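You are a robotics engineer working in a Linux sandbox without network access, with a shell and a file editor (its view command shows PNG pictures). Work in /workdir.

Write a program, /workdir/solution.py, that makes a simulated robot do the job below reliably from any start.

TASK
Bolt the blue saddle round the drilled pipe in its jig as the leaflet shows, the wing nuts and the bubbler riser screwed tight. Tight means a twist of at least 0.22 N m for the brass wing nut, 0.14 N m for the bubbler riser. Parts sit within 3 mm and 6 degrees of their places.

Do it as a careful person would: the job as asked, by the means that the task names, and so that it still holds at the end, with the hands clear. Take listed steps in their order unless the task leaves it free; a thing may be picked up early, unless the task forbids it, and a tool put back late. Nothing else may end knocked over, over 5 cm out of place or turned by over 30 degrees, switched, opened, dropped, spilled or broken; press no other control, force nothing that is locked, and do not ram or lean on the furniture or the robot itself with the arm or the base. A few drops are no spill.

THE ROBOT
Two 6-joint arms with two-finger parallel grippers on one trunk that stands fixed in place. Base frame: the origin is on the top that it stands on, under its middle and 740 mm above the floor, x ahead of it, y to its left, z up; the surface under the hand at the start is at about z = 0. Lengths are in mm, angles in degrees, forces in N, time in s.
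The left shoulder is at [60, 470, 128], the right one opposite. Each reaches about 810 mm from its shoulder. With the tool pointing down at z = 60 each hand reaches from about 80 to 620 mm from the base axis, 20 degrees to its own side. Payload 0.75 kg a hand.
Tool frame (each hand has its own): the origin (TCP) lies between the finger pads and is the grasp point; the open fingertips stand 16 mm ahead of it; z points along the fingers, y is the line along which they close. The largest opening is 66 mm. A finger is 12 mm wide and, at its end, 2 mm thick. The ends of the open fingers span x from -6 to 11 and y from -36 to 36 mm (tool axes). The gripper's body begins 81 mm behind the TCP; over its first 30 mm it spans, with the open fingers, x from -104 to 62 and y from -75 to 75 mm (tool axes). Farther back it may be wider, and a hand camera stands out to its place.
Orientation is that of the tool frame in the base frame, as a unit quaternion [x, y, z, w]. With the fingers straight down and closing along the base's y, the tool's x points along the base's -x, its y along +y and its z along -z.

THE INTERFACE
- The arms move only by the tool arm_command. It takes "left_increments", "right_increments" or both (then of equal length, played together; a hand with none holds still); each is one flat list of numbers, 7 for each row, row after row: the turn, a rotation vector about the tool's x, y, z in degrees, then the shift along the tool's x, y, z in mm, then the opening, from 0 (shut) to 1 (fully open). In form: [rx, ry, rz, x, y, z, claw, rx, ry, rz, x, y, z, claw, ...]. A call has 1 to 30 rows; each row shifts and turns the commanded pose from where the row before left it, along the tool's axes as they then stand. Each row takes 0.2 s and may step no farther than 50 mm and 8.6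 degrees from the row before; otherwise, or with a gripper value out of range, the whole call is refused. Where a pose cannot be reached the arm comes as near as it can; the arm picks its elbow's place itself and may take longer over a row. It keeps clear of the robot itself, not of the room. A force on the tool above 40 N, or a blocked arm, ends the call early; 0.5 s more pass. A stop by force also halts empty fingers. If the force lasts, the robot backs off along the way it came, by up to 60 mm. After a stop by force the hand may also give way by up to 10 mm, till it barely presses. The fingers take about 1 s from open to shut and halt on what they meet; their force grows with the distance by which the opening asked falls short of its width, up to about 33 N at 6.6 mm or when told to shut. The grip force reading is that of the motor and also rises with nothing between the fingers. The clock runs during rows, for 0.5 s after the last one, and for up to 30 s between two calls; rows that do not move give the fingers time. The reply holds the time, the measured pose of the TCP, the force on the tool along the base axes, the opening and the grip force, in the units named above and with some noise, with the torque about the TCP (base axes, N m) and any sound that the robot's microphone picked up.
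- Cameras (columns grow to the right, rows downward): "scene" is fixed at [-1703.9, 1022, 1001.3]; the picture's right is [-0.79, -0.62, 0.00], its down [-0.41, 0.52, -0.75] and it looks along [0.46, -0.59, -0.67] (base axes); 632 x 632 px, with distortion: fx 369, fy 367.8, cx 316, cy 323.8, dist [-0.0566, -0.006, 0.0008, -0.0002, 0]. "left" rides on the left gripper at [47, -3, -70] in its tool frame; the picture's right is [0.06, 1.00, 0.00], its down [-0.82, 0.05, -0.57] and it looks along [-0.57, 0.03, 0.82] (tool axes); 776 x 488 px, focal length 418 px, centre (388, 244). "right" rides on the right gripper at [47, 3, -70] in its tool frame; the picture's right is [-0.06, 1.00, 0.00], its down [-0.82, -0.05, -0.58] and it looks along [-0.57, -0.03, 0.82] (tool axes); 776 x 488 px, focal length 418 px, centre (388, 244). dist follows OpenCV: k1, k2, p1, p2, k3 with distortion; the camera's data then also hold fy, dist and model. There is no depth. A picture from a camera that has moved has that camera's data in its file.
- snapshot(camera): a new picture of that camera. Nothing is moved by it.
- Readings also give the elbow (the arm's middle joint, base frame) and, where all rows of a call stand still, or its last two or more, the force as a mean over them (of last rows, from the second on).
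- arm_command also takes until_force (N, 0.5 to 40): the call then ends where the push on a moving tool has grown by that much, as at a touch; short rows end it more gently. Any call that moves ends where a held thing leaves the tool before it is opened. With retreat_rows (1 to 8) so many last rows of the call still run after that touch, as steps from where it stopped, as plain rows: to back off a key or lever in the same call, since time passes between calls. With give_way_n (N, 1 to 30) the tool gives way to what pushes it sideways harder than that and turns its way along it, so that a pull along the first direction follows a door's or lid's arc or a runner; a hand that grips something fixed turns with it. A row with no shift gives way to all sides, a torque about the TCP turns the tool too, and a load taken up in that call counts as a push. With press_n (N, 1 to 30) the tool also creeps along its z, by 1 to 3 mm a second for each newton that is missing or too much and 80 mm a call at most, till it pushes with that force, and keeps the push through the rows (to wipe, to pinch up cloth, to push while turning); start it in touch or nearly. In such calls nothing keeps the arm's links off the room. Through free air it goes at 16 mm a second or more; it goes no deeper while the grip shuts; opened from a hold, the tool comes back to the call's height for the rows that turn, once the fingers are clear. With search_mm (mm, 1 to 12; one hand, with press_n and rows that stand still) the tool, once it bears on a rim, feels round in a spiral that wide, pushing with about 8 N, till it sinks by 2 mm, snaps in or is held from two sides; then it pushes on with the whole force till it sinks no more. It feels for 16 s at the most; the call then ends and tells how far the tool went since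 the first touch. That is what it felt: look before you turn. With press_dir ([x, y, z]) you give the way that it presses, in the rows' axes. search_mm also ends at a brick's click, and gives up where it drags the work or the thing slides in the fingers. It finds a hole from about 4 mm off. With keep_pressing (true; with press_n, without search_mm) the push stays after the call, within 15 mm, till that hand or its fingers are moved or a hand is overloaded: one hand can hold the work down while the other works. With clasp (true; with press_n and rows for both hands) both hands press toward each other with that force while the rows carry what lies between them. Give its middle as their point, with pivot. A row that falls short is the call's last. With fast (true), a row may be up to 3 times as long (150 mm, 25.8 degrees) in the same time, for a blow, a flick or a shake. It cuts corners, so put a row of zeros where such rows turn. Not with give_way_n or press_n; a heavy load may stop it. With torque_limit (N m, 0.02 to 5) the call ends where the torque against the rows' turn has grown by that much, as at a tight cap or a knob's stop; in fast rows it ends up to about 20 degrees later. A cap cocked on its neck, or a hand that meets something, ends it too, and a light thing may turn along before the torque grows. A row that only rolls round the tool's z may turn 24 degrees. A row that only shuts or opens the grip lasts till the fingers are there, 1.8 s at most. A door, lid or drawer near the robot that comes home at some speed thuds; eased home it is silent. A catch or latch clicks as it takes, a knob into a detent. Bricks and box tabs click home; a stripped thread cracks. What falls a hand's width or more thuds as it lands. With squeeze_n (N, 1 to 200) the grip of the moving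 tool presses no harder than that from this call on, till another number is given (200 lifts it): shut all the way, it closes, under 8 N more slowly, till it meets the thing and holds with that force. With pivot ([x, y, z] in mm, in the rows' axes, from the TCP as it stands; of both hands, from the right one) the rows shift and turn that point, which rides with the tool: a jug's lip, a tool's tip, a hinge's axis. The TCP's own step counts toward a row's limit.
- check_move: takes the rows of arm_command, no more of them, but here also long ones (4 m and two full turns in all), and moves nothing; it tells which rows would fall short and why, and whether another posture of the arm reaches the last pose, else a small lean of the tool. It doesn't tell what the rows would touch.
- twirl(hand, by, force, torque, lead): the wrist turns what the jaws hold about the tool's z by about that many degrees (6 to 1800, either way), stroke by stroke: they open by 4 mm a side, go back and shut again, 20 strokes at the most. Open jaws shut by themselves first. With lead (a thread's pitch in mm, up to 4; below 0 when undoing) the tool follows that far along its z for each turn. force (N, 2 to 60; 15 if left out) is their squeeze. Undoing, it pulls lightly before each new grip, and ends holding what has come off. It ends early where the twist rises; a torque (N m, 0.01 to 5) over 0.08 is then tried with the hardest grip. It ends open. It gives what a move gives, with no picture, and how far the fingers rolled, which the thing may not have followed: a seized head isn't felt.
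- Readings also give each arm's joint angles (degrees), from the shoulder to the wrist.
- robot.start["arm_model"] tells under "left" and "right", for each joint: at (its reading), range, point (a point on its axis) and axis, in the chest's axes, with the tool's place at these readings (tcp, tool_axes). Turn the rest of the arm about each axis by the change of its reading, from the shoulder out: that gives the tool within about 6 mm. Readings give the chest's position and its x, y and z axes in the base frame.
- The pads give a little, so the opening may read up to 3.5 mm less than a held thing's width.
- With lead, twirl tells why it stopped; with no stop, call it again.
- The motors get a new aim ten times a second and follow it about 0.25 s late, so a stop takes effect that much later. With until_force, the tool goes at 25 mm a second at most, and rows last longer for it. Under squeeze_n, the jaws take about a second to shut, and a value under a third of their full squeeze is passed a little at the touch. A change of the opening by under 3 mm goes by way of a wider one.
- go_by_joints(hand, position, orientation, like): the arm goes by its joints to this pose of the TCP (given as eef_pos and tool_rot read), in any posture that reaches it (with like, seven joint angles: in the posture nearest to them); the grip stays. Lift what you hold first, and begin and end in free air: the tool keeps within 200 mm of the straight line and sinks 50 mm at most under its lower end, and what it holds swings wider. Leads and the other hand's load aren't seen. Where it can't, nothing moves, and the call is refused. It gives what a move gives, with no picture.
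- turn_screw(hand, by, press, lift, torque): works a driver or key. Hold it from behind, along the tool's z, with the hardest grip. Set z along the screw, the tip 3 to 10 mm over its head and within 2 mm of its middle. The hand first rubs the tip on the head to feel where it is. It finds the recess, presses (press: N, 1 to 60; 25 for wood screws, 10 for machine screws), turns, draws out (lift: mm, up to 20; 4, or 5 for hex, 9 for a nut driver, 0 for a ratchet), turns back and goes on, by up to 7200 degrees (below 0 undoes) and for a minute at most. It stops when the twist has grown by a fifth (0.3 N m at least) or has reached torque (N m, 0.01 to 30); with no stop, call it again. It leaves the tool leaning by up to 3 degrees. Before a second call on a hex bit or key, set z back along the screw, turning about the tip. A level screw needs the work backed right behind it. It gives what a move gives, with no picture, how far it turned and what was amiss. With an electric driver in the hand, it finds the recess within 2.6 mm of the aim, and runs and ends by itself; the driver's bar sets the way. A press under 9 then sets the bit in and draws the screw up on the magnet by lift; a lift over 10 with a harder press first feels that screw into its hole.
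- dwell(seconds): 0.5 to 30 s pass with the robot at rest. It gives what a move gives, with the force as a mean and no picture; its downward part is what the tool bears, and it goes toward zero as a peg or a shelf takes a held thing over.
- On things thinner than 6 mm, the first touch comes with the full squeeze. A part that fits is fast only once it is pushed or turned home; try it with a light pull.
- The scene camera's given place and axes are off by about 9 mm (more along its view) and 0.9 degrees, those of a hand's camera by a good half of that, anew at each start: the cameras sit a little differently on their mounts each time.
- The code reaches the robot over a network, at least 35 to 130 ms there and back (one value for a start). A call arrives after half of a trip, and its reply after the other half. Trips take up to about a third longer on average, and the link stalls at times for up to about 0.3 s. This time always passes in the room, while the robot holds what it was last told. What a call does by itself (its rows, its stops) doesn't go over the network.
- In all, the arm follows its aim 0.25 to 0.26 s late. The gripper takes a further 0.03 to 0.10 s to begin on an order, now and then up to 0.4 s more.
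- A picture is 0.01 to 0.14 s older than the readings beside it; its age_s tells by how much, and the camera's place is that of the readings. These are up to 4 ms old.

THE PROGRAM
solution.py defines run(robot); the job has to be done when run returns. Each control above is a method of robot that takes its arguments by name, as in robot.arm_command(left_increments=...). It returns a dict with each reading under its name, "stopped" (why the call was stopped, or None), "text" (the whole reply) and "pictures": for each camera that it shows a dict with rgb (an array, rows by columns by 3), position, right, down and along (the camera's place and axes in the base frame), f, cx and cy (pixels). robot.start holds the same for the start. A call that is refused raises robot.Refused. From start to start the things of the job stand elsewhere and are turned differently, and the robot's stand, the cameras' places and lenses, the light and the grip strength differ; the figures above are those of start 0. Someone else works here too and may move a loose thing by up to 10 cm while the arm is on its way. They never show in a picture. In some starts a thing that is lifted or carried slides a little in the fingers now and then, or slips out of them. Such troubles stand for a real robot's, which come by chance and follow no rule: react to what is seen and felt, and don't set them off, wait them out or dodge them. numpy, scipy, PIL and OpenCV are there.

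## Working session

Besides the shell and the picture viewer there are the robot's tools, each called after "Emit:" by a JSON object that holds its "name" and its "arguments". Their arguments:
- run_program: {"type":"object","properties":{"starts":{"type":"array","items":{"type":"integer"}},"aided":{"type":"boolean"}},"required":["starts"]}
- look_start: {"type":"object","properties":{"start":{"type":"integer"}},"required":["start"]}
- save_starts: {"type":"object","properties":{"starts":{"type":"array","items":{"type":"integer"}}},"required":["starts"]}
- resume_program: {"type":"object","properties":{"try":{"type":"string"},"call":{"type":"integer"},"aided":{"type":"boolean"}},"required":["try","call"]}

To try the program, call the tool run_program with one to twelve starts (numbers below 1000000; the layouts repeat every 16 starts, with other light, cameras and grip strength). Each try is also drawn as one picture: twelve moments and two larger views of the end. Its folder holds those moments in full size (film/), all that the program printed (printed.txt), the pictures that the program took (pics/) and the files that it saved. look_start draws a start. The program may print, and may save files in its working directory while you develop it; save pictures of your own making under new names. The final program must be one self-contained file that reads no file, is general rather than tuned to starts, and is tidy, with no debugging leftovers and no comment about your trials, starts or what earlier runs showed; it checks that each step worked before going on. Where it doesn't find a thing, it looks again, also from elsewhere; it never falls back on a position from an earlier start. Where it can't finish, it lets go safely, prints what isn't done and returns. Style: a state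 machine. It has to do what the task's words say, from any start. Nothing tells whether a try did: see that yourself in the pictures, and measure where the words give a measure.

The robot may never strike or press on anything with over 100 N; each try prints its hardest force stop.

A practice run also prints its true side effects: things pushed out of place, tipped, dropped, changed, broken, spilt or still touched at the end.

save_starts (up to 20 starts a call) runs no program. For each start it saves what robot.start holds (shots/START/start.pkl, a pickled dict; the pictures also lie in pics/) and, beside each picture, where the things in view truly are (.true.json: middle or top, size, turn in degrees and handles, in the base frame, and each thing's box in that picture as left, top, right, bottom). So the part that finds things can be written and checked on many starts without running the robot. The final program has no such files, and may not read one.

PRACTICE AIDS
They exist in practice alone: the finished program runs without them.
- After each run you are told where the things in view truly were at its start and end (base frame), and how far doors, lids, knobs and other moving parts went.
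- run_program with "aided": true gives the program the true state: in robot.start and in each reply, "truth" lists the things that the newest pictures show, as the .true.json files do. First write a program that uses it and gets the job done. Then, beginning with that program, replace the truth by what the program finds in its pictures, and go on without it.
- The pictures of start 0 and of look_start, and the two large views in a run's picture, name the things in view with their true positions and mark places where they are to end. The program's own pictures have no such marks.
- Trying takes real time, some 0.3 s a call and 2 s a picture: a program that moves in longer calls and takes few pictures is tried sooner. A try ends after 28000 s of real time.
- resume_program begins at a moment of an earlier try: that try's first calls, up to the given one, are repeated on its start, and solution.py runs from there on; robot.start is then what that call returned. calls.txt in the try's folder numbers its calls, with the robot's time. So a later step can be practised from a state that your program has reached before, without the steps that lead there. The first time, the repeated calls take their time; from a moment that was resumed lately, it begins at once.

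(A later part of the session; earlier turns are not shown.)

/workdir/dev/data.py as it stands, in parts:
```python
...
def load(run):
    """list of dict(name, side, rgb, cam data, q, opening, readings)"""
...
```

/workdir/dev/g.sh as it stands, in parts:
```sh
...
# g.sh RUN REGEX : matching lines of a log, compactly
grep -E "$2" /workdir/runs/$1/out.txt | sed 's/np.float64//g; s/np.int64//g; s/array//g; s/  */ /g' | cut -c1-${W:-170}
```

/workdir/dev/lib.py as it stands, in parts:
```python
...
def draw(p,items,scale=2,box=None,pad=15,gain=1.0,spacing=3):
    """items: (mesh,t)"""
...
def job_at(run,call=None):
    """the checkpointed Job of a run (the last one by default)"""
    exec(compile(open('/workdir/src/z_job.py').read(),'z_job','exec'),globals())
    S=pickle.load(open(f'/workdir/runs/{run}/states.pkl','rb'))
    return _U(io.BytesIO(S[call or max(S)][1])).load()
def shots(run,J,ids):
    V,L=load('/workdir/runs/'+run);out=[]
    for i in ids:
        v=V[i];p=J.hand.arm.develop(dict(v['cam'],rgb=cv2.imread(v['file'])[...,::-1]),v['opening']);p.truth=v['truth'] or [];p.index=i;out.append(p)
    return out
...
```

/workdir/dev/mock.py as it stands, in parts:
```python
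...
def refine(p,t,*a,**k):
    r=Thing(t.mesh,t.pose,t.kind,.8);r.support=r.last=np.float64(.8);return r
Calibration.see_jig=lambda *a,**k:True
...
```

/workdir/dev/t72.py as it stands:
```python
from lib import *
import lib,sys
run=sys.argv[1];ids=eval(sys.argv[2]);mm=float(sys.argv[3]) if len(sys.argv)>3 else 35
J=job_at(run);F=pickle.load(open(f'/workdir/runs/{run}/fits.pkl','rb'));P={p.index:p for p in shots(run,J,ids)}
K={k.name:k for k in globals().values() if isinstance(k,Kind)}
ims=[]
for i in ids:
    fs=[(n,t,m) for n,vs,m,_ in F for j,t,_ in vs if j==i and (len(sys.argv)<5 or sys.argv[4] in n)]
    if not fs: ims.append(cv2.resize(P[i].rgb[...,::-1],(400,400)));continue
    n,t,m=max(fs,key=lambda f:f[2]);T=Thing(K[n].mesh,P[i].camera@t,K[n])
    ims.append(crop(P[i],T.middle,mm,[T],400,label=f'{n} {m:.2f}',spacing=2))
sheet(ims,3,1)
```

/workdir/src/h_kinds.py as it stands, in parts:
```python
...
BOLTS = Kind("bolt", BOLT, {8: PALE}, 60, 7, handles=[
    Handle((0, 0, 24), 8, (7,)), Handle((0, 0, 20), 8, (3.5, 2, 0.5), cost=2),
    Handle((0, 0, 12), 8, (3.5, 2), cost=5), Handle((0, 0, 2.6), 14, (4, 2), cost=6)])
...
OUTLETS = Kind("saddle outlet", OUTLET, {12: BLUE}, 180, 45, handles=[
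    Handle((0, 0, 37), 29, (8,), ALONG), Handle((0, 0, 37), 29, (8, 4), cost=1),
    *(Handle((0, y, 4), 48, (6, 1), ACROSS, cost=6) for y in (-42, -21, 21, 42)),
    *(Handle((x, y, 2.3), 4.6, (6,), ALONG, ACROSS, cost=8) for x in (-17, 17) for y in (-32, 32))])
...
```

```bash
cd /workdir; sed -n '480,560p' runs/033_start47/out.txt | sed 's/np.float64//g; s/np.int64//g; s/array//g; s/  */ /g' | cut -c1-190; grep "seated bolt" runs/033_start47/out.txt | sed 's/np.float64//g; s/np.int64//g; s/array//g; s/  */ /g' | cut -c1-200 | head -12
```

```text
>> fit wing nut 1084.5
 load 0.76 13.1 [ 0.02 -0.02 -0.11 0.05 0.14 0.12]
 seated bolt 0.2 0.26 [ 0.09 0.05 -0.01 0.02 0.24 -0.45] [41.2 0.14 34.87 0.33 0.71 6.28] [([340.0, -190.0, 51.0], -30.0, 0, [35.0, 66.0])]
 load 0.75 13.1 [ 0.08 0.14 -0.18 -0.4 0.09 -0.21]
 gate 10 (0, 0) [ 0. -0.] jig 0.7704411069073281 [ 0.33 0.59 12.26 0.31 0.06 -0.83]
 at [ 0.43 0.26 9.88 0.12 0.37 -0.7 ] [-2.8, -1.3, 4.1]
 at [ 0.8 0.58 9.77 -0.13 0.43 -0.83] [-1.7, -1.7, 8.6]
 load 0.75 13.1 [ 0.04 0.04 -0.08 -0.12 0.03 -0.01]
 gate 10 (0, 0) [ 0. -0.] jig 0.762584634085199 [-0.09 -0.04 11.99 -0.08 -0.21 0.02]
 at [-0.24 -0.42 9.89 -0.35 -0.04 0.02] [-1.8, -1.4, 4.3]
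 at [-0.18 -0.36 9.69 -0.49 0.04 0.02] [-1.3, -1.8, 9.3]
 load 0.74 13.1 [-0. -0. -0.05 -0.03 -0.04 0.04]
 gate 10 (0.8, 0) [ 0. -0.] jig 0.7809211032505078 [ 1.09 -0.12 11.45 -0.14 -0.08 -0.13]
 at [ 1.43 0.07 10.14 -0.12 -0.19 -0.14] [-1.6, -1.6, 4.8]
 at [ 1.59 0.27 9.95 -0.15 -0.08 -0.14] [-1.6, -2.2, 8.4]
 load 0.74 13.1 [ 0.07 0.02 -0.03 -0.06 0.17 0.01]
 gate 10 (-0.8, 0) [ 0. -0.] jig 0.7920103112110715 [-0.54 -0.08 12.74 0.18 0.04 0.08]
 at [-0.56 0.12 10.03 -0.09 0.09 -0.04] [-1.8, -1.6, 2.0]
 at [-0.63 0.03 9.75 -0.13 0.32 -0.03] [-2.6, -1.7, 8.3]
 load 0.75 13.1 [ 0.03 -0. -0.01 0.03 -0.01 0. ]
 gate 10 (0, 0.8) [ 0. -0.] jig 0.7686992296578421 [ 0.25 1.32 12.72 0.01 -0.21 -0.14]
 at [-0.15 1.33 10.13 -0.3 0.07 -0.14] [-3.2, -3.5, 4.4]
 at [ 0.69 1.83 10.02 -0.27 -0.05 -0.14] [-2.5, -2.7, 8.6]
 load 0.77 13.1 [-0.04 -0. -0.07 0.01 -0.22 -0. ]
 gate 10 (0, -0.8) [ 0. -0.] jig 0.7688659514477831 [ 0.21 -0.88 11.6 -0.11 0.09 -0.26]
 at [ 1.16 -0.48 10.08 -0.08 -0.02 -0.27] [-0.8, -0.5, 2.4]
 at [ 0.99 -0.66 9.88 -0.36 0.15 -0.26] [-3.1, -1.7, 7.1]
 load 0.73 13.1 [-0.02 0.01 0.07 -0.03 0.07 0. ]
 gate 10 (1.4, 0) [ 0. -0.] jig 0.7689221411003505 [ 1.89 0.35 12.41 0.09 -0.29 -0.15]
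 at [ 2.13 0.57 9.9 -0.19 -0.12 -0.15] [-2.6, -2.9, 4.5]
 at [ 2.46 0.98 9.82 -0.23 0.1 -0.14] [-4.4, -3.3, 7.1]
 load 0.74 13.1 [ 0.07 0. -0.05 0.01 0.14 0.01]
 gate 10 (-1.4, 0) [ 0. -0.] jig 0.743147117730943 [-0.89 0.28 12.03 0.39 0.11 -0.41]
 at [-2.71 -1.13 8.14 -0.35 0.76 -0.4 ] [-2.8, -1.2, 2.5]
 regrip 13.6 [ 0.79 -0.83 7.41 0.48 -0.18 -154.72] [([340.0, -192.0, 76.0], 25.0, 3, [63.0, 88.0])]
 drive True 3.5 159.7 [-0.14, 0.14, 0.1] [0.5, 0.9, 1.2] [-1.24 -0.26 5.68] 13.5 [([340.0, -193.0, 75.0], 65.0, 6, [61.0, 88.0])]
>> check wing nut 1176.7
 seated wing nut 0.47 0.76 [-1.08 0.09 0.37 -1.18 0.35 1.94] [ 40.3 0.06 63.57 -1.11 -0.94 -112.58] [([340.0, -190.0, 74.0], 67.0, 0, [63.0, 86.0])]
 seated wing nut 0.63 0.8 [-1.26 -0.17 -1.81 -0.38 -0.05 1.96] [ 40.11 -0.21 61.39 -0.2 -0.4 -112.57] [([340.0, -190.0, 74.0], 67.0, 0, [63.0, 86.0])]
 seated bolt 0.0 0.0 [ 0. 0. -0. 0. -0. 0.] [-39.91 -0.21 34.9 0.3 -0.68 -1.87] [([340.0, -190.0, 51.0], -35.0, 0, [35.0, 66.0])]
 seated saddle outlet 0.71 0.75 [ 0.62 -0.19 -0.11 -0.11 2.94 -0.2 ] [ 1.27 -0.83 49. 1. 1.33 90. ] [([302.0, -190.0, 72.0], 90.0, 2, [48.0, 96.0])]
>> choose wing nut 1187.8
== choose wing nut @ call 985 shot 187
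>> fetch wing nut 1187.8
 grip wing nut 1.2 (([0., 0., 6.]), ([ 2.5, 0. , 13. ]), ((0), (0), (0), (0)))
 pick 16 True 0.73 0.75 [-0.15 0.18 0.47 0.26 -0.37 0.19]
 pick 2 True 0.76 0.76 [ 0.03 0.04 -0.14 -0.23 -0.33 -0.11]
 settled [ 0.41 0.06 0.43 -0.05 0.06 0.37]
 shut 12.9 34.1 [ 0.61 0.16 0.03 -0.05 0.06 0.48]
 load 0.7 12.9 [ 0.38 0.14 -0.13 -0.06 1.89 0.08]
>> fit wing nut 1211.1
 load 0.72 12.9 [ 0.08 0.03 -0.15 -0.08 -0.28 -0.07]
 seated bolt 0.24 0.24 [ 0.51 -0.1 -0.03 -0.18 0.67 -0.66] [-39.4 -0.32 34.87 0.11 -0.02 -2.54] [([261.0, -190.0, 51.0], -150.0, 0, [35.0, 66.0])]
 load 0.73 12.9 [ 0.15 0.01 -0.13 -0.05 0.49 0. ]
 gate 10 (0, 0) [0. 0.] jig 0.8101194543425269 [ 0.26 0.41 12.54 0.08 -0.34 0.04]
 at [ 0.39 -0.13 9.62 -0.36 -0.12 0.03] [-2.2, -1.5, 6.1]
 at [ 0.69 0.57 9.52 -0.36 -0.12 0.03] [-2.5, -3.0, 11.5]
 load 0.73 12.9 [ 0.09 -0.01 -0.15 0.01 0.1 0. ]
 gate 10 (0, 0) [0. 0.] jig 0.8087368516507978 [ 0.18 0.03 12.12 0.28 -0.12 -0.55]
 at [-1.54 -0.73 8.14 -0.3 0.53 -0.55] [-1.4, -2.2, 2.5]
 regrip 13.5 [ 1.09 0.13 7.83 0.36 0.51 -145.29] [([261.0, -192.0, 76.0], -145.0, 2, [64.0, 87.0])]
 drive True 3.5 160.0 [-0.13, 0.1, 0.09] [0.7, 0.2, 3.1] [-0.02 -0.12 5.78] 13.4 [([261.0, -193.0, 74.0], -105.0, 5, [61.0, 87.0])]
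>> check wing nut 1252.4
 seated wing nut 0.44 0.74 [ 0.42 0.38 -0.32 -1.3 0.84 2.32] [ -39.86 0.01 62.88 -1.68 -0.56 -102.31] [([260.0, -190.0, 74.0], -103.0, 0, [63.0, 86.0]), ([340.0, -190.0, 74.0], 69.0, 0, [63.
 seated wing nut 0.66 0.81 [ 0.41 0.3 -1.27 -0.18 0.55 2.16] [ -39.87 -0.07 61.93 -0.62 0.23 -102.47] [([260.0, -190.0, 74.0], -103.0, 0, [63.0, 86.0]), ([340.0, -190.0, 74.0], 69.0, 0, [63.
 seated saddle outlet 0.66 0.76 [-0.3 0.24 0.15 0.09 0.01 0.32] [ 0.98 -0.59 49.15 1.08 1.28 90.32] [([302.0, -190.0, 72.0], 90.0, 2, [48.0, 95.0])]
>> choose wing nut 1264.1
== choose wing nut @ call 1029 shot 196
>> true_pipe wing nut 1264.1
 ink 0.067 0.002 68
 roll 5.356820604113395 -1.0092493641358544 [([301.0, -191.0, 48.0], -90.0, 6, [30.0, 66.0])]
 along -0.7366962616404322
TROUBLE the pipe does not lie true
>> give_up wing nut 1290.0
Not done: wing nut, wing nut, bubbler riser - the pipe does not lie true
 seated bolt 0.75 0.75 [-0.08 -0.42 -0.03 0.01 -0.59 -0.38] [39.91 -0.42 34.97 -0.01 -0.59 0.52] [([436.0, 83.0, 15.0], -115.0, 0, [0.0, 31.0]), ([340.0, -190.0, 51.0], -28.0, 0, [35.0, 66.0])]
 seated bolt 0.58 0.58 [-0.33 -0.32 -0.06 -0.1 0.27 -3.8 ] [-40.33 -0.32 34.94 -0.1 0.27 -3.9 ] [([260.0, -190.0, 51.0], -150.0, 0, [35.0, 66.0]), ([340.0, -190.0, 51.0], -28.0, 0, [35.0, 66.0])]
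 seated bolt 0.68 0.68 [-0.29 0.2 -0.09 0.4 -0.27 2.54] [39.62 -0.21 34.88 0.41 -0.87 3.06] [([260.0, -190.0, 51.0], -150.0, 0, [35.0, 66.0]), ([340.0, -190.0, 51.0], -28.0, 0, [35.0, 66.0])]
 seated bolt 0.82 0.83 [ 0.33 0.46 0.05 -0.39 -0.19 2.14] [39.96 0.24 34.93 0.03 -1.03 5.2 ] [([340.0, -190.0, 51.0], -29.0, 0, [35.0, 66.0])]
 seated bolt 0.0 0.0 [ 0. -0. 0. 0. -0. 0.] [-40.33 -0.32 34.94 -0.1 0.27 -3.9 ] [([340.0, -190.0, 51.0], -29.0, 0, [35.0, 66.0])]
 seated bolt 0.78 0.78 [ 0.59 -0.12 0.09 -0.16 0.72 0.89] [40.55 0.12 35.02 -0.08 -0.31 6.09] [([260.0, -189.0, 51.0], -150.0, 0, [35.0, 66.0]), ([340.0, -190.0, 51.0], -30.0, 0, [35.0, 66.0])]
 seated bolt 0.84 0.84 [ 0.57 0.52 -0.02 0.05 0.2 2.04] [-39.75 0.19 34.92 -0.06 0.47 -1.86] [([260.0, -189.0, 51.0], -150.0, 0, [35.0, 66.0]), ([340.0, -190.0, 51.0], -30.0, 0, [35.0, 66.0])]
 seated bolt 0.0 0.0 [-0. 0. 0. -0. 0. -0.] [40.55 0.12 35.02 -0.08 -0.31 6.09] []
 seated bolt 0.0 0.0 [ 0. 0. -0. 0. -0. 0.] [-39.75 0.19 34.92 -0.06 0.47 -1.86] []
 seated bolt 0.61 0.66 [-0.08 0.05 -0. 0.14 0.02 0.89] [40.46 0.17 35.02 0.07 -0.3 6.98] [([340.0, -190.0, 51.0], -30.0, 0, [35.0, 66.0])]
 seated bolt 0.0 0.0 [ 0. -0. -0. 0. -0. -0.] [-39.75 0.19 34.92 -0.06 0.47 -1.86] [([340.0, -190.0, 51.0], -30.0, 0, [35.0, 66.0])]
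 seated bolt 0.56 0.79 [-0.19 -0.7 -0.05 0.76 -0.05 0.78] [40.26 -0.53 34.97 0.83 -0.4 7.76] [([260.0, -190.0, 51.0], -150.0, 0, [35.0, 66.0]), ([340.0, -190.0, 51.0], -30.0, 1, [35.0, 66.0])]
```

```bash
cd /workdir; cat dev/lib.py | head -120; cat src/g_calib.py
```

```text
import glob,sys,os
sys.path.insert(0,'/workdir/dev')
for _f in sorted(glob.glob('/workdir/src/[a-y]_*.py')): exec(compile(open(_f).read(),_f,'exec'))
from data import *
from sheet import sheet
np.set_printoptions(suppress=True,linewidth=170,precision=2)
def pic(v):
    d=dict(v['cam']);d['rgb']=cv2.imread(v['file'])[...,::-1]
    return Picture(d)
def draw(p,items,scale=2,box=None,pad=15,gain=1.0,spacing=3):
    """items: (mesh,t)"""
    im=cv2.resize(np.clip(p.rgb[...,::-1]*float(gain),0,255).astype(np.uint8),None,fx=scale,fy=scale,interpolation=cv2.INTER_CUBIC);allp=[]
    for k,(m,t) in enumerate(items):
        o=Outline(p,m,t,[it for j,it in enumerate(items) if j!=k],spacing)
        if not len(o.points): continue
        px,_=o.place(t)
        if k==0: allp.append(px)
        for u in (px+.5)*scale-.5: cv2.circle(im,(int(round(u[0]*8)),int(round(u[1]*8))),6,[(0,0,255),(255,0,255),(0,255,255),(255,255,0)][k%4],-1,cv2.LINE_AA,3)
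    if box=='auto' and allp:
        a=np.concatenate(allp);box=[*np.maximum(a.min(0)-pad,0),*(a.max(0)+pad)]
    if box is not None and box!='auto':
        b=[max(0,int(x*scale)) for x in box];im=im[b[1]:b[3],b[0]:b[2]]
    return im
def shape_ba(build,P,free,pics,ts,reaches=(3,2,1.5,1,1,1),pose_info=None,others=None,sig=1.0,spacing=3):
    """ts: poses of the object in each camera; each is refined freely (with a weak prior)."""
    P=dict(P);ts=list(ts);n=len(free);P0=dict(P);t0=list(ts)
    for reach in reaches:
        M=build(P);dM=[(build({**P,k:P[k]+.01}).points-M.points)/.01 for k in free]
        H=np.eye(n)/sig**2;g=np.array([P0[k]-P[k] for k in free])/sig**2;blocks=[];rms=[]
        for j,(p,t) in enumerate(zip(pics,ts)):
            o=Outline(p,M,t,others[j] if others else (),spacing)
            if len(o.points)<5: blocks.append(None);continue
            px,nr=o.place(t);off,cl=p.edges_near(px,nr,reach)
            f=lambda pts,tt:(p.project(apply(tt,pts))*nr).sum(1)
            b,Jp=slopes(lambda x:f(o.points,nudged(t,x)),np.zeros(6))
            e=M.ends[o.edges]
            Js=np.stack([(f(o.points+.01*(d[e[:,0]]*(1-o.share)+d[e[:,1]]*o.share),t)-b)/.01 for d in dM],1)
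            w=o.weights*cl/(1+(off/(.55*reach))**2);rms.append(np.sqrt((w*off**2).sum()/w.sum()))
            I=np.eye(6)*.01 if pose_info is None else pose_info
            A=Jp.T@(Jp*w[:,None])+I;B=Jp.T@(Js*w[:,None]);c=Jp.T@(w*off)+I@gap(t0[j],t)
            H+=Js.T@(Js*w[:,None])-B.T@np.linalg.solve(A,B);g+=Js.T@(w*off)-B.T@np.linalg.solve(A,c);blocks.append((A,B,c))
        d=np.linalg.solve(H,g)
        for k,x in zip(free,d): P[k]+=x
        ts=[t if b is None else nudged(t,np.linalg.solve(b[0],b[2]-b[1]@d)) for t,b in zip(ts,blocks)]
    print('rms',round(np.mean(rms),3),{k:round(float(P[k]),2) for k in P})
    return P,ts
def dark_blind(p):
    p.blind=cv2.dilate(cv2.morphologyEx((p.smooth.max(2)-p.smooth.min(2)<12).astype(np.uint8)*(p.smooth.max(2)<75),cv2.MORPH_OPEN,np.ones((15,15))),np.ones((9,9)))>0
    return p
def offline(run,x=None):
    """registered pictures of a run, the calibration and all truth seen"""
    V,L=load(run)
    if x is None: x=pickle.load(open(run+'/cal.pkl','rb'))
    A=Arm.__new__(Arm);A.offsets,A.mount,A.base=Calibration.chain(x);C=Calibration(A);C.x=x
    P=[A.develop(dict(v['cam'],rgb=cv2.imread(v['file'])[...,::-1]),v['opening']) for v in V if v['side']=='right']
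    T={}
    for n,k,r in L:
        for o in r.get('truth') or []: T.setdefault((o['name'],*np.round(o['centre'][:2],-1)),o)
    return A,C,P,list(T.values())
import io
class _Log: pass
class _U(pickle.Unpickler):
    def persistent_load(s,k): return globals().get('Trouble' if k[1]=='Gone' else k[1])
    def find_class(s,m,n): return globals()[n] if n in globals() and not m.startswith(('numpy','builtins')) else super().find_class(m,n)
def truth(n): return ''
def checkpoint(*a): pass
def job_at(run,call=None):
    """the checkpointed Job of a run (the last one by default)"""
    exec(compile(open('/workdir/src/z_job.py').read(),'z_job','exec'),globals())
    S=pickle.load(open(f'/workdir/runs/{run}/states.pkl','rb'))
    return _U(io.BytesIO(S[call or max(S)][1])).load()
def shots(run,J,ids):
    V,L=load('/workdir/runs/'+run);out=[]
    for i in ids:
        v=V[i];p=J.hand.arm.develop(dict(v['cam'],rgb=cv2.imread(v['file'])[...,::-1]),v['opening']);p.truth=v['truth'] or [];p.index=i;out.append(p)
    return out
def crop(p,point,mm,items=(),size=350,gain=1.0,spacing=4,label=''):
    c=apply(p.view,point);u=p.project(c);r=mm*p.f/max(c[2],10)
    im=draw(p,[(t.mesh,p.view@t.pose) for t in items],4,gain=gain,spacing=spacing)
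    M=np.array([[size/8/r,0,-(u[0]-r)*size/2/r],[0,size/8/r,-(u[1]-r)*size/2/r]])
    im=cv2.warpAffine(im,M,(size,size),flags=cv2.INTER_AREA);cv2.putText(im,f'{getattr(p,"index","")} {label}',(3,14),0,.5,(0,255,255),1);return im
def recal(run,J):
    """replace the job's calibration by a replay of the survey's with the present code"""
    V,L=load('/workdir/runs/'+run);A=J.hand.arm
    A.offsets,A.mount,A.base=Calibration.chain(np.zeros(17));C=J.hand.calibration=Calibration(A)
    dev=lambda v:A.develop(dict(v['cam'],rgb=cv2.imread(v['file'])[...,::-1]),v['opening'])
    P=[dev(v) for v in V[:13]]
    next((i for i in (0,9,12,1) if C.spot_jig(P[i],np.array([300,-200.]))),None)
    for p in P: A.register(p);C.see_jig(p)
    for v in V[13:20]: C.see_jig(dev(v))
    J.hand.move_jig()
# ---------------------------------------------------------------- calibration at the jig

def viewpoint(target, distance, yaw, pitch=0.0, roll=0.0, off_axis=18.0):
    """The tool pose that shows the target in the free part of the picture, ahead of the fingers."""
    axes = pose(rz=yaw) @ pose(ry=-pitch) @ pose(rx=roll) @ DOWN
    sight = np.array([-np.sin(np.radians(off_axis)), 0, np.cos(np.radians(off_axis))])
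    return frame(np.asarray(target) - axes[:3, :3] @ (distance * sight + CAMERA_MOUNT[:3, 3]), axes)


def radial(azimuth, radius, height, pitch=0.0, spin=0.0):
    """A tool pose in polar terms about the shoulder; the fingers point outward by pitch."""
    return pose(*SHOULDER[:2], rz=azimuth) @ pose(radius, 0, height, ry=-pitch) @ pose(rz=spin) @ DOWN


class Calibration:
    """What the readings miss, from pictures of the jig.

    x holds five joint offsets, the camera's seat (6), the height and lean of the arm's base (3) and the jig's place (3).
    """

    SIGMAS = np.r_[1.5, 1.5, [3] * 3, 4, 4, 9, [0.35] * 3, 1.5, 0.4, 0.4, 15, 15, 5]
    READING_NOISE = np.diag(np.r_[[0.15] * 3, [0.06] * 3] ** 2)

    def __init__(self, arm):
        self.arm = arm
        self.x, self.mean, self.information = np.zeros(17), np.zeros(17), precision(self.SIGMAS)
        self.covariance = np.linalg.inv(self.information)
        self.sightings = []

    @property
    def jig(self):
        return pose(*self.x[14:16], rz=self.x[16])

    @staticmethod
    def chain(x):
        """Joint offsets, camera seat and base."""
        base = pose(*SHOULDER + [0, 0, x[11]], *x[12:14]) @ pose(*-SHOULDER)
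        return np.r_[0, x[:5]], CAMERA_MOUNT @ pose(*x[5:11]), base

    def jig_in_camera(self, x, q_read):
        offsets, mount, base = self.chain(x)
        return inv(base @ forward(q_read + offsets) @ mount) @ pose(*x[14:16], rz=x[16])

    def spot_jig(self, picture, near):
        """Look for the jig round a point of the table. Tells whether it was found."""
        outline = Outline(picture, JIG, picture.view @ pose(*near), spacing=10, whole=True)
        shifts = grid(np.arange(-140, 141, 5), np.arange(-200, 201, 5), [0]) @ picture.camera[:3, :3]
        poses = [picture.view @ pose(*near, rz=yaw) for yaw in range(-44, 45, 4)]
        found = picture.camera @ outline.search(poses, shifts, 4)[0]
        self.x[14:] = self.mean[14:] = *found[:2, 3], yaw_of(found)
        self.information[14:, 14:] = precision(60, 60, 15)
        return self.see_jig(picture)

    def see_jig(self, picture, hiders=(), leeway=1):
        """Take in a picture of the jig; hiders are (mesh, pose in the camera frame). Tells whether it was of use.
        Where much of the jig should show and doesn't, it is sought with more leeway."""
        expected = self.jig_in_camera(self.x, picture.q_read)
        jacobian = slopes(lambda x: gap(self.jig_in_camera(x, picture.q_read), expected), self.x)[1]
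        doubt = leeway ** 2 * (jacobian @ self.covariance @ jacobian.T + self.READING_NOISE)
        outline = Outline(picture, JIG, expected, hiders, spacing=8)
        self.support = 0  #dbg
        if len(outline.points) < 40:
            return False
        start, blur = np.zeros(6), np.sqrt(doubt[0, 0] + doubt[1, 1]) * picture.f / abs(expected[2, 3])
        if blur > 2.5:
            span, twist = min(3 * blur, 45) * expected[2, 3] / picture.f, min(3 * np.sqrt(doubt[5, 5]), 6)
            poses = [nudged(expected, [0, 0, 0, 0, 0, a]) for a in np.linspace(-twist, twist, 9)]
            start = gap(outline.search(poses, grid(*[np.linspace(-span, span, 31)] * 2, [0]), 4)[0], expected)
        fit = Fit(lambda x: [(picture, JIG, nudged(expected, x), True)] + [(picture, *h, False) for h in hiders],
                  start, np.zeros(6), np.linalg.inv(doubt), (5, 4, 3, 2, 1.5, 1, 1) if blur > 2.5 else (2.5, 1.5, 1, 1))
        self.support = fit.support.get(0, 0)  #dbg
        if fit.support.get(0, 0) < 0.48 + 0.02 * leeway or fit.x @ np.linalg.solve(doubt, fit.x) > 100:
            return leeway == 1 and len(outline.points) > 150 and self.see_jig(picture, hiders, 6)
        unpulled = fit.x + np.linalg.solve(fit.information + 1e-6 * np.eye(6), np.linalg.solve(doubt, fit.x))
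        known = np.linalg.inv(np.linalg.inv(0.15 * fit.information + 1e-6 * np.eye(6)) + self.READING_NOISE)
        self.sightings.append((picture.q_read, nudged(expected, unpulled), known))
        self.solve()
        self.arm.register(picture)
        return True

    def solve(self):
        for _ in range(2):
            information, pull = self.information.copy(), self.information @ (self.mean - self.x)
            for q_read, seen, known in self.sightings:
                miss, jacobian = slopes(lambda x: gap(self.jig_in_camera(x, q_read), seen), self.x)
                known = known / max(1.0, miss @ known @ miss / 20) if len(self.sightings) > 8 else known
                information += jacobian.T @ known @ jacobian
                pull -= jacobian.T @ known @ miss
            self.covariance = np.linalg.inv(information)
            self.x = self.x + self.covariance @ pull
        self.arm.offsets, self.arm.mount, self.arm.base = self.chain(self.x)
```

```bash
cd /workdir; cat src/c_view.py
```

```text
# ---------------------------------------------------------------- pictures and edge fitting

OPPONENT = np.array([[0.35, 0.45, 0.20], [1.10, -1.10, 0.0], [-0.45, -0.45, 0.90]], np.float32)


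class Picture:
    """One picture of a hand camera; 'blind' marks the pixels that the fingers cover."""

    def __init__(self, data):
        self.rgb = np.ascontiguousarray(data["rgb"][..., :3])
        self.height, self.width = self.rgb.shape[:2]
        self.f = float(data["f"])
        self.centre = np.array([data["cx"], data["cy"]], float) - 0.5
        self.colour = self.smooth @ OPPONENT.T
        self.set_blind(np.zeros((self.height, self.width), bool))

    @property
    def smooth(self):
        return cv2.GaussianBlur(self.rgb.astype(np.float32), (0, 0), 0.7)

    def set_blind(self, mask):
        self.blind, self._bins = mask, {}

    def project(self, points):
        return points[..., :2] / np.maximum(points[..., 2:], 1.0) * self.f + self.centre

    def ray(self, pixel):
        pixel = np.asarray(pixel, float)
        return np.concatenate([(pixel - self.centre) / self.f, np.ones(pixel.shape[:-1] + (1,))], -1)

    def look_up(self, image, pixels):
        u = np.clip(np.rint(pixels[..., 0]), 0, self.width - 1).astype(int)
        v = np.clip(np.rint(pixels[..., 1]), 0, self.height - 1).astype(int)
        return image[v, u]

    def shows(self, pixels, margin=3):
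        inside = ((pixels >= margin) & (pixels < [self.width - margin, self.height - margin])).all(-1)
        return inside & ~self.look_up(self.blind, pixels)

    def silhouette(self, bodies, margin=0):
        """The pixels that bodies cover, given as (mesh, pose in the camera frame)."""
        mask = np.zeros((self.height, self.width), np.uint8)
        for mesh, t in bodies:
            quads = apply(t, mesh.points)[mesh.quads[mesh.facing(inv(t)[:3, 3])]]
            for quad in self.project(quads[(quads[..., 2] > 5).all(1)]):
                cv2.fillConvexPoly(mask, np.rint(quad).astype(np.int32), 1)
        return cv2.dilate(mask, cv2.getStructuringElement(cv2.MORPH_ELLIPSE, (2 * margin + 1,) * 2)) > 0

    @cached_property
    def chroma(self):
        """Red and blue against green, on a log scale."""
        tone = np.log(self.smooth + 20)
        return (tone[..., ::2] - tone[..., 1:2]).astype(np.float16)

    def likeness(self, hues, pixels):
        """How much the pixels look like one of the hues, from 0 to 1."""
        chroma = self.look_up(self.chroma, pixels).astype(float)
        return np.max([np.exp(-0.5 * (norm(chroma - hue[:2]) / hue[2]) ** 2) for hue in hues], 0)

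    def edge_bins(self, spread):
        """For eight directions, how clearly an edge runs across that direction, in percent."""
        if spread not in self._bins:
            tone = np.log(self.smooth + 30) @ (OPPONENT * np.float32([[0.6], [1.0], [1.0]])).T
            tone = cv2.GaussianBlur(tone, (0, 0), 0.45 * spread)
            dx, dy = cv2.Sobel(tone, -1, 1, 0) / 8, cv2.Sobel(tone, -1, 0, 1) / 8
            xx, xy, yy = (dx * dx).sum(2), (dx * dy).sum(2), (dy * dy).sum(2)
            power = xx + yy + (0.05 / (0.8 + 0.45 * spread)) ** 2
            bins = [((xx - yy) * np.cos(a) + 2 * xy * np.sin(a)) / power for a in np.arange(8) * np.pi / 4]
            bins = np.rint(100 * np.maximum(np.stack(bins, -1), -0.3)).astype(np.int8)
            bins[self.blind] = 0
            bins[[0, -1]] = bins[:, [0, -1]] = 0
            self._bins[spread] = bins
        return self._bins[spread]

    def edges_near(self, pixels, normals, reach):
        """For each point, the offset along its normal of the likeliest edge, and that edge's clarity."""
        steps = np.arange(-2 * reach - 1.5, 2 * reach + 1.6, 0.5)
        line = pixels[:, None] + steps[None, :, None] * normals[:, None]
        along = normals[:, None, ::-1] * [1, -1]
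        profile = sum(cv2.remap(self.colour, (line + k * along).astype(np.float32), None, cv2.INTER_LINEAR,
                                borderMode=cv2.BORDER_REPLICATE) for k in (-1, 0, 1)) / 3
        slope = norm(profile[:, 2:] - profile[:, :-2])
        before, here, after = slope[:, :-2], slope[:, 1:-1], slope[:, 2:]
        peak = (here >= before) & (here > after) & self.shows(line[:, 2:-2], 2)
        offset = steps[2:-2] + 0.25 * np.clip((before - after) / np.minimum(before - 2 * here + after, -1e-6), -1, 1)
        merit = peak * here / (here + 15) * np.exp(-0.5 * (offset / reach) ** 2)
        best = np.arange(len(pixels)), merit.argmax(1)
        return offset[best], (merit[best] > 0) * here[best] ** 2 / (here[best] ** 2 + 36)


def hidden(points, bodies):
    """Which points (camera frame) lie behind the bodies, given as (mesh, pose in the camera frame)."""
    covered = np.zeros(len(points), bool)
    if not len(points):
        return covered
    rays = np.c_[points[:, :2] / points[:, 2:], np.ones(len(points))].astype(np.float32)
    for mesh, t in bodies:
        quads = apply(t, mesh.points)[mesh.quads[mesh.facing(inv(t)[:3, 3])]]
        quads = quads[(quads[..., 2] > 5).all(1)]
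        flat = quads[..., :2] / quads[..., 2:]
        quads = quads[((flat.max(1) > rays[:, :2].min(0)) & (flat.min(1) < rays[:, :2].max(0))).all(1)]
        faces = np.concatenate([quads[:, [0, 1, 2]], quads[:, [0, 2, 3]]])
        faces = faces[np.abs(np.linalg.det(faces)) > 1e-3]
        if len(faces):
            shares = (rays @ np.linalg.inv(faces).astype(np.float32).transpose(1, 2, 0).reshape(3, -1))
            a, b, c = np.split(shares, 3, axis=1)
            nearer = (a + b + c) * (points[:, 2:] - 0.7).astype(np.float32) > 1
            covered |= ((np.minimum(np.minimum(a, b), c) >= 0) & nearer).any(1)
    return covered


class Outline:
    """Points on those edges of a mesh that a picture should show."""

    def __init__(self, picture, mesh, t, others=(), spacing=4.0, whole=False):
        front = mesh.facing(inv(t)[:3, 3])[mesh.sides]
        rim = front[:, 0] != front[:, 1]
        edges = np.flatnonzero(rim | (mesh.crease & front[:, 0]))
        ends = apply(t, mesh.points[mesh.ends[edges]])
        length = norm(picture.project(ends[:, 1]) - picture.project(ends[:, 0])) * (ends[..., 2] > 15).all(1)
        run = np.r_[0, np.cumsum(np.minimum(length, 1500))]
        marks = np.arange(spacing / 2, run[-1], spacing)
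        at = np.searchsorted(run, marks) - 1
        share = ((marks - run[at]) / np.diff(run)[at])[:, None]
        seen = ends[at, 0] * (1 - share) + ends[at, 1] * share
        keep = picture.shows(picture.project(seen)) | whole
        keep[keep] = ~hidden(seen[keep], [(mesh, t), *others])
        self.edges, self.share = edges[at[keep]], share[keep]
        a, b = mesh.points[mesh.ends[self.edges]].transpose(1, 0, 2)
        self.points, self.ways = a + (b - a) * self.share, unit(b - a)
        self.weights = mesh.trust[self.edges] * np.where(rim[self.edges], 1.0, 0.7)
        self.picture = picture

    def place(self, t):
        """Pixels and normals with the mesh at pose t."""
        points = apply(t, self.points)
        pixels = self.picture.project(points)
        way = unit(self.picture.project(points + 0.1 * self.ways @ t[:3, :3].T) - pixels)
        return pixels, way[:, ::-1] * [1, -1]

    def sweep(self, t, shifts, spread):
        """Mean edge clarity under the outline at pose t, for each of many shifts along the camera's axes."""
        picture, normals = self.picture, self.place(t)[1]
        which = np.rint(np.arctan2(normals[:, 1], normals[:, 0]) * 8 / np.pi).astype(np.int32) % 8
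        points, shifts = apply(t, self.points).astype(np.float32), np.asarray(shifts, np.float32)
        bins, weights = picture.edge_bins(spread).ravel(), np.float32(self.weights / max(100 * self.weights.sum(), 1e-9))
        out = []
        for first in range(0, len(shifts), 400):
            x, y, z = (shifts[first:first + 400, k, None] + points[:, k] for k in range(3))
            scale = picture.f / np.maximum(z, 1)
            u = np.clip(x * scale + float(picture.centre[0] + 0.5), 0, picture.width - 1).astype(np.int32)
            v = np.clip(y * scale + float(picture.centre[1] + 0.5), 0, picture.height - 1).astype(np.int32)
            out.append(bins.take((v * picture.width + u) * 8 + which) @ weights)
        return np.concatenate(out)

    def search(self, poses, shifts, spread):
        """The best of some poses under many shifts, and its score."""
        merit = np.array([self.sweep(t, shifts, spread) for t in poses])
        i, k = np.unravel_index(merit.argmax(), merit.shape)
        return pose(*shifts[k]) @ poses[i], merit[i, k]


class Fit:
    """Gauss-Newton fit of parameters x to the edges in pictures.

    layout(x) lists (picture, mesh, pose in the camera frame, fitted); a mesh that is not fitted only hides.
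    """

    def __init__(self, layout, x, mean, information, reaches=(4, 2.5, 1.5, 1.0, 1.0), spacing=4.0):
        x = np.array(x, float)
        for reach in reaches:
            items = layout(x)
            found = []
            for i, (picture, mesh, t, fitted) in enumerate(items):
                if fitted:
                    others = [(m, u) for k, (p, m, u, _) in enumerate(items) if p is picture and k != i]
                    outline = Outline(picture, mesh, t, others, spacing)
                    if len(outline.points):
                        pixels, normals = outline.place(t)
                        offset, clarity = picture.edges_near(pixels, normals, reach)
                        found.append((i, outline, normals, (pixels * normals).sum(1) + offset, clarity))
            self.x, self.information, self.support, self.seen = x, 0 * information, {}, {}
            if not found:
                return

            def misses(y):
                at = layout(y)
                return np.concatenate([(o.picture.project(apply(at[i][2], o.points)) * n).sum(1) - aim
                                       for i, o, n, aim, _ in found])

            miss, jacobian = slopes(misses, x)
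            weight = np.concatenate([o.weights * clarity for _, o, _, _, clarity in found]) * spacing / 4
            step = np.zeros(len(x))
            for _ in range(4):
                robust = weight / (1 + ((miss + jacobian @ step) / (0.55 * reach)) ** 2)
                own = jacobian.T @ (jacobian * robust[:, None])
                step = np.linalg.solve(own + information, information @ (mean - x) - jacobian.T @ (robust * miss))
            x = x + step
            close = np.abs(miss + jacobian @ step) < 1.0
            for i, outline, _, _, clarity in found:
                hit, close = close[:len(clarity)], close[len(clarity):]
                self.seen[i] = outline.weights.sum() * spacing
                self.support[i] = (outline.weights * clarity * hit).sum() / outline.weights.sum()
            self.x, self.information = x, own
```

```bash
cd /workdir; cat > dev/t106.py <<'E'
import re,glob,sys,numpy as np
np.set_printoptions(suppress=True,linewidth=200,precision=1)
def nums(s): return [float(x) for x in re.findall(r'-?\d+\.?\d*(?:e-?\d+)?',s.replace('np.float64','').replace('np.int64',''))]
for f in sorted(glob.glob('/workdir/runs/0[23]*/out.txt')):
    run=f.split('/')[-2]
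    if run<'028': continue
    L=open(f).read().split('\n');kind=None;out=[];first=None
    for i,l in enumerate(L):
        if l.startswith('>> fetch'): kind=l.split()[2]; n=0
        if l.startswith('  shut') and i+1<len(L) and L[i+1].startswith('  load'): first=nums(L[i+1])[2:5]
        if l.startswith('  gate'): n+=1
        if l.startswith('    regrip') and L[i-1].startswith('      at') and kind=='wing':
            a=nums(L[i-1]); out.append(f'nut n={n} first{np.array(first)} pass{np.array(a[:3])}')
        if l.startswith('TROUBLE') and 'go in' in l: out.append(f'{kind} FAIL first{np.array(first)}')
    print(run,' | '.join(out))
E
python3 dev/t106.py
```

```text
028_start32 
028_start34 grommet FAIL first[ 1.   0.1 -0.1] | nut n=2 first[-0.  -0.1  0.2] pass[-0.2 -0.6  6.2] | nut n=1 first[-0.7  0.  -0.2] pass[0.4 0.6 8. ]
028_start36 
028_start46 nut n=1 first[ 0.1  0.  -0.1] pass[0.2 0.2 6.6] | nut n=1 first[0.1 0.  0.2] pass[-0.1  0.5  7.6]
028_start57 nut n=1 first[-0.1  0.1 -0.1] pass[0.6 0.1 8.1] | nut n=1 first[ 0.1  0.1 -0.1] pass[ 0.2 -0.2  7.3]
028_start69 
029_start35 
029_start38 
029_start39 
029_start43 
029_start49 
029_start58 
030_start35 grommet FAIL first[-0.1  0.2  0.1] | grommet FAIL first[-1.4 -0.   0.3] | nut n=1 first[ 0.   0.3 -0.2] pass[-0.3 -0.1  7.3] | nut n=1 first[-0.2  0.2 -0.1] pass[ 0.3 -0.3  7.5]
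030_start38 
030_start39 saddle FAIL first[-0.  -0.1 -0. ] | nut n=1 first[ 0.8  0.1 -0.1] pass[ 0.6 -0.   7.4] | nut n=1 first[ 0.5  0.1 -0.1] pass[-0.1  0.6  8.1]
030_start43 nut n=1 first[ 0.2  0.2 -0.1] pass[0.3 0.5 7.6] | nut n=1 first[ 0.   0.1 -0.1] pass[ 0.4 -0.2  8. ]
030_start49 nut n=1 first[-0.9 -0.2 -0.1] pass[-0.6  0.1  7.2] | nut n=1 first[-0.5  0.  -0.2] pass[0.8 0.7 7.7]
030_start58 
031_start45 saddle FAIL first[-0.1 -0.1 -0.2] | saddle FAIL first[-0.2  0.1 -0.1]
031_start48 nut n=1 first[-0.2 -0.  -0. ] pass[ 0.5 -0.   7.3] | nut n=1 first[-1.2 -0.   0. ] pass[-0.1  0.1  7.1]
031_start52 nut n=1 first[ 0.2  0.  -0.1] pass[ 0.3 -0.   7.7] | nut n=1 first[-0.   0.   0.3] pass[ 0.6 -0.8  7.4]
031_start54 nut n=1 first[ 0.3  0.2 -0.1] pass[0.8 0.2 7.5] | nut n=1 first[-0.7 -0.1 -0.5] pass[-0.4 -0.1  7. ]
031_start56 nut n=1 first[-0.3 -0.1 -0.1] pass[-0.2 -0.3  7.7] | nut n=1 first[0.4 0.  0.3] pass[-0.2 -0.5  7.5]
031_start85 nut n=2 first[1.4 0.2 0.3] pass[0.9 0.4 8.3] | nut n=1 first[ 0.4  0.1 -0.1] pass[0.6 0.5 8. ]
032_start52 
033_start44 nut n=1 first[ 0.   0.1 -0.2] pass[0.5 0.1 7.3] | nut n=1 first[ 0.9  0.  -0. ] pass[0.8 0.2 7.7]
033_start47 wing FAIL first[-1.5 -0.1 -0.1] | wing FAIL first[-1.2  0.3 -0.1] | wing FAIL first[-0.3  0.3 -0.1] | nut n=8 first[ 0.7  0.1 -0.1] pass[-2.7 -1.1  8.1] | nut n=2 first[ 0.4  0.1 -0.1] pass[-1.5 -0.7  8.1]
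033_start50 nut n=1 first[ 0.2 -0.1 -0. ] pass[0.9 0.1 7.6] | nut n=1 first[ 0.5  0.1 -0.1] pass[-0.4 -0.1  7.7]
033_start51 nut n=1 first[ 0.5  0.1 -0.1] pass[0.3 0.4 8.1] | nut n=1 first[-0.4  0.1 -0.4] pass[0.8 0.7 8.2]
033_start55 nut n=1 first[ 1.1  0.1 -0.3] pass[ 0.  -0.2  6.7] | nut n=1 first[ 0.1  0.  -0.3] pass[0.6 0.3 7.4]
033_start61 nut n=1 first[-0.1  0.3 -0.2] pass[0.6 0.4 7.3] | nut n=1 first[-0.1  0.3  0.3] pass[ 0.  -0.2  6.9]
033_start68 nut n=1 first[-0.2  0.1 -0.3] pass[0.4 0.1 8. ] | nut n=1 first[ 0.5  0.1 -0.2] pass[-0.2  0.3  7.2]
```

```bash
cd /workdir/dev; python3 t72.py 033_start47 '[107,108,109,110,111,112]' 30 nut
```

```text
(no output)
```

View /workdir/v/a.png

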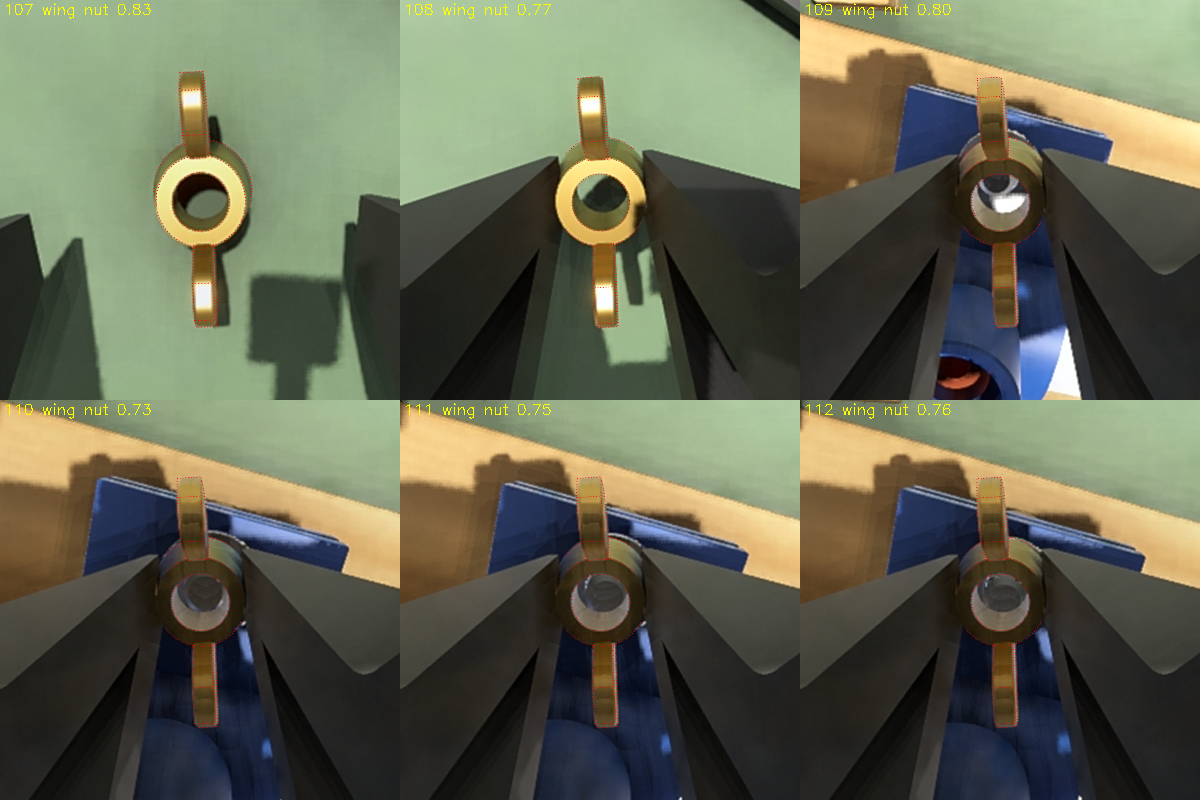

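```bash
cd /workdir/dev; cat > t107.py <<'E'
from lib import *
import lib,sys
run='033_start47'
S=pickle.load(open(f'/workdir/runs/{run}/states.pkl','rb'))
for c in sorted(S):
    J=job_at(run,c);print(c,S[c][0],J.hand.calibration.x,len(J.hand.calibration.sightings))
J=job_at(run,598)
P=shots(run,J,[109,110,112,84])
ims=[]
for p in P:
    its=[t for t in J.hand.things if t.seat is not None and t.kind in (BOLTS,OUTLETS)]+[J.hand.jig]
    ims.append(draw(p,[(t.mesh,p.view@t.pose) for t in its],1,gain=1.3,spacing=3))
cv2.imwrite('/workdir/v/a.png',np.vstack([np.hstack(ims[:2]),np.hstack(ims[2:])]))
E
python3 t107.py
```

```text
49 choose bolt [  -0.14   -0.02    2.32    0.81   -0.38    1.72    9.16    4.01    0.15    0.29    0.18   -0.06    0.07    0.08  292.59 -184.86    0.85] 17
82 choose bolt [  -0.16   -0.      2.32    0.8    -0.38    1.73    9.1     3.98    0.14    0.28    0.18   -0.2     0.03    0.02  292.71 -184.92    0.84] 21
122 choose lower saddle half [  -0.1    -0.03    2.3     0.8    -0.37    1.73    8.97    4.24    0.15    0.29    0.18    0.83    0.03    0.14  292.62 -184.94    0.82] 25
158 choose pipe [  -0.1    -0.04    2.3     0.81   -0.37    1.75    8.99    4.23    0.15    0.29    0.18    0.73    0.05    0.15  292.6  -184.91    0.81] 26
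187 choose grommet [  -0.04   -0.09    2.3     0.82   -0.37    1.73    8.93    4.22    0.14    0.29    0.19    0.97    0.03    0.17  292.63 -184.81    0.82] 33
200 choose grommet [  -0.05   -0.09    2.3     0.82   -0.37    1.75    8.93    4.2     0.14    0.29    0.18    0.97    0.02    0.18  292.61 -184.81    0.82] 34
201 choose grommet [  -0.05   -0.1     2.3     0.82   -0.37    1.76    8.95    4.18    0.14    0.29    0.18    0.94    0.03    0.18  292.62 -184.79    0.82] 35
204 choose grommet [  -0.06   -0.09    2.3     0.82   -0.37    1.77    8.96    4.16    0.14    0.29    0.18    0.93    0.03    0.19  292.61 -184.78    0.82] 36
241 choose saddle outlet [  -0.08   -0.08    2.3     0.82   -0.36    1.77    8.94    4.1     0.13    0.29    0.18    0.88    0.04    0.22  292.51 -184.85    0.81] 41
244 choose saddle outlet [  -0.09   -0.07    2.3     0.82   -0.36    1.77    8.95    4.09    0.14    0.29    0.18    0.86    0.04    0.23  292.5  -184.86    0.81] 42
322 choose washer [  -0.08   -0.1     2.31    0.83   -0.36    1.83    8.87    4.22    0.13    0.28    0.18    0.73    0.02    0.17  292.68 -184.7     0.81] 53
354 choose washer [  -0.09   -0.09    2.31    0.83   -0.36    1.86    8.82    4.24    0.13    0.28    0.18    0.77    0.01    0.18  292.63 -184.73    0.8 ] 55
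440 choose washer [  -0.08   -0.11    2.3     0.83   -0.35    1.82    8.86    4.19    0.13    0.29    0.18    0.73    0.01    0.18  292.7  -184.73    0.8 ] 62
447 choose washer [  -0.08   -0.11    2.3     0.83   -0.35    1.82    8.86    4.19    0.13    0.29    0.18    0.74    0.02    0.19  292.69 -184.72    0.8 ] 64
490 choose wing nut [  -0.08   -0.11    2.3     0.83   -0.35    1.82    8.85    4.21    0.13    0.29    0.18    0.66    0.03    0.18  292.7  -184.72    0.8 ] 68
598 choose wing nut [  -0.1    -0.12    2.31    0.85   -0.36    1.93    8.72    4.21    0.11    0.28    0.18    0.76   -0.01    0.2   292.6  -184.7     0.81] 77
605 choose wing nut [  -0.1    -0.12    2.31    0.85   -0.36    1.93    8.73    4.21    0.11    0.28    0.18    0.75   -0.      0.2   292.6  -184.7     0.81] 79
730 choose wing nut [  -0.09   -0.11    2.31    0.83   -0.36    1.92    8.67    4.35    0.12    0.28    0.18    0.86    0.02    0.19  292.61 -184.68    0.81] 88
737 choose wing nut [  -0.08   -0.11    2.31    0.83   -0.36    1.93    8.68    4.35    0.12    0.28    0.18    0.86    0.02    0.19  292.61 -184.67    0.82] 90
861 choose wing nut [  -0.05   -0.11    2.31    0.82   -0.36    1.89    8.72    4.42    0.13    0.28    0.18    0.77    0.06    0.15  292.71 -184.61    0.81] 99
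868 choose wing nut [  -0.05   -0.11    2.31    0.82   -0.36    1.9     8.72    4.41    0.13    0.28    0.18    0.76    0.06    0.15  292.71 -184.6     0.81] 101
985 choose wing nut [  -0.02   -0.11    2.31    0.82   -0.36    1.91    8.74    4.45    0.14    0.28    0.18    0.71    0.09    0.13  292.74 -184.53    0.81] 113
1029 choose wing nut [  -0.02   -0.12    2.31    0.82   -0.37    1.9     8.74    4.45    0.15    0.28    0.18    0.72    0.09    0.14  292.75 -184.49    0.82] 119
```

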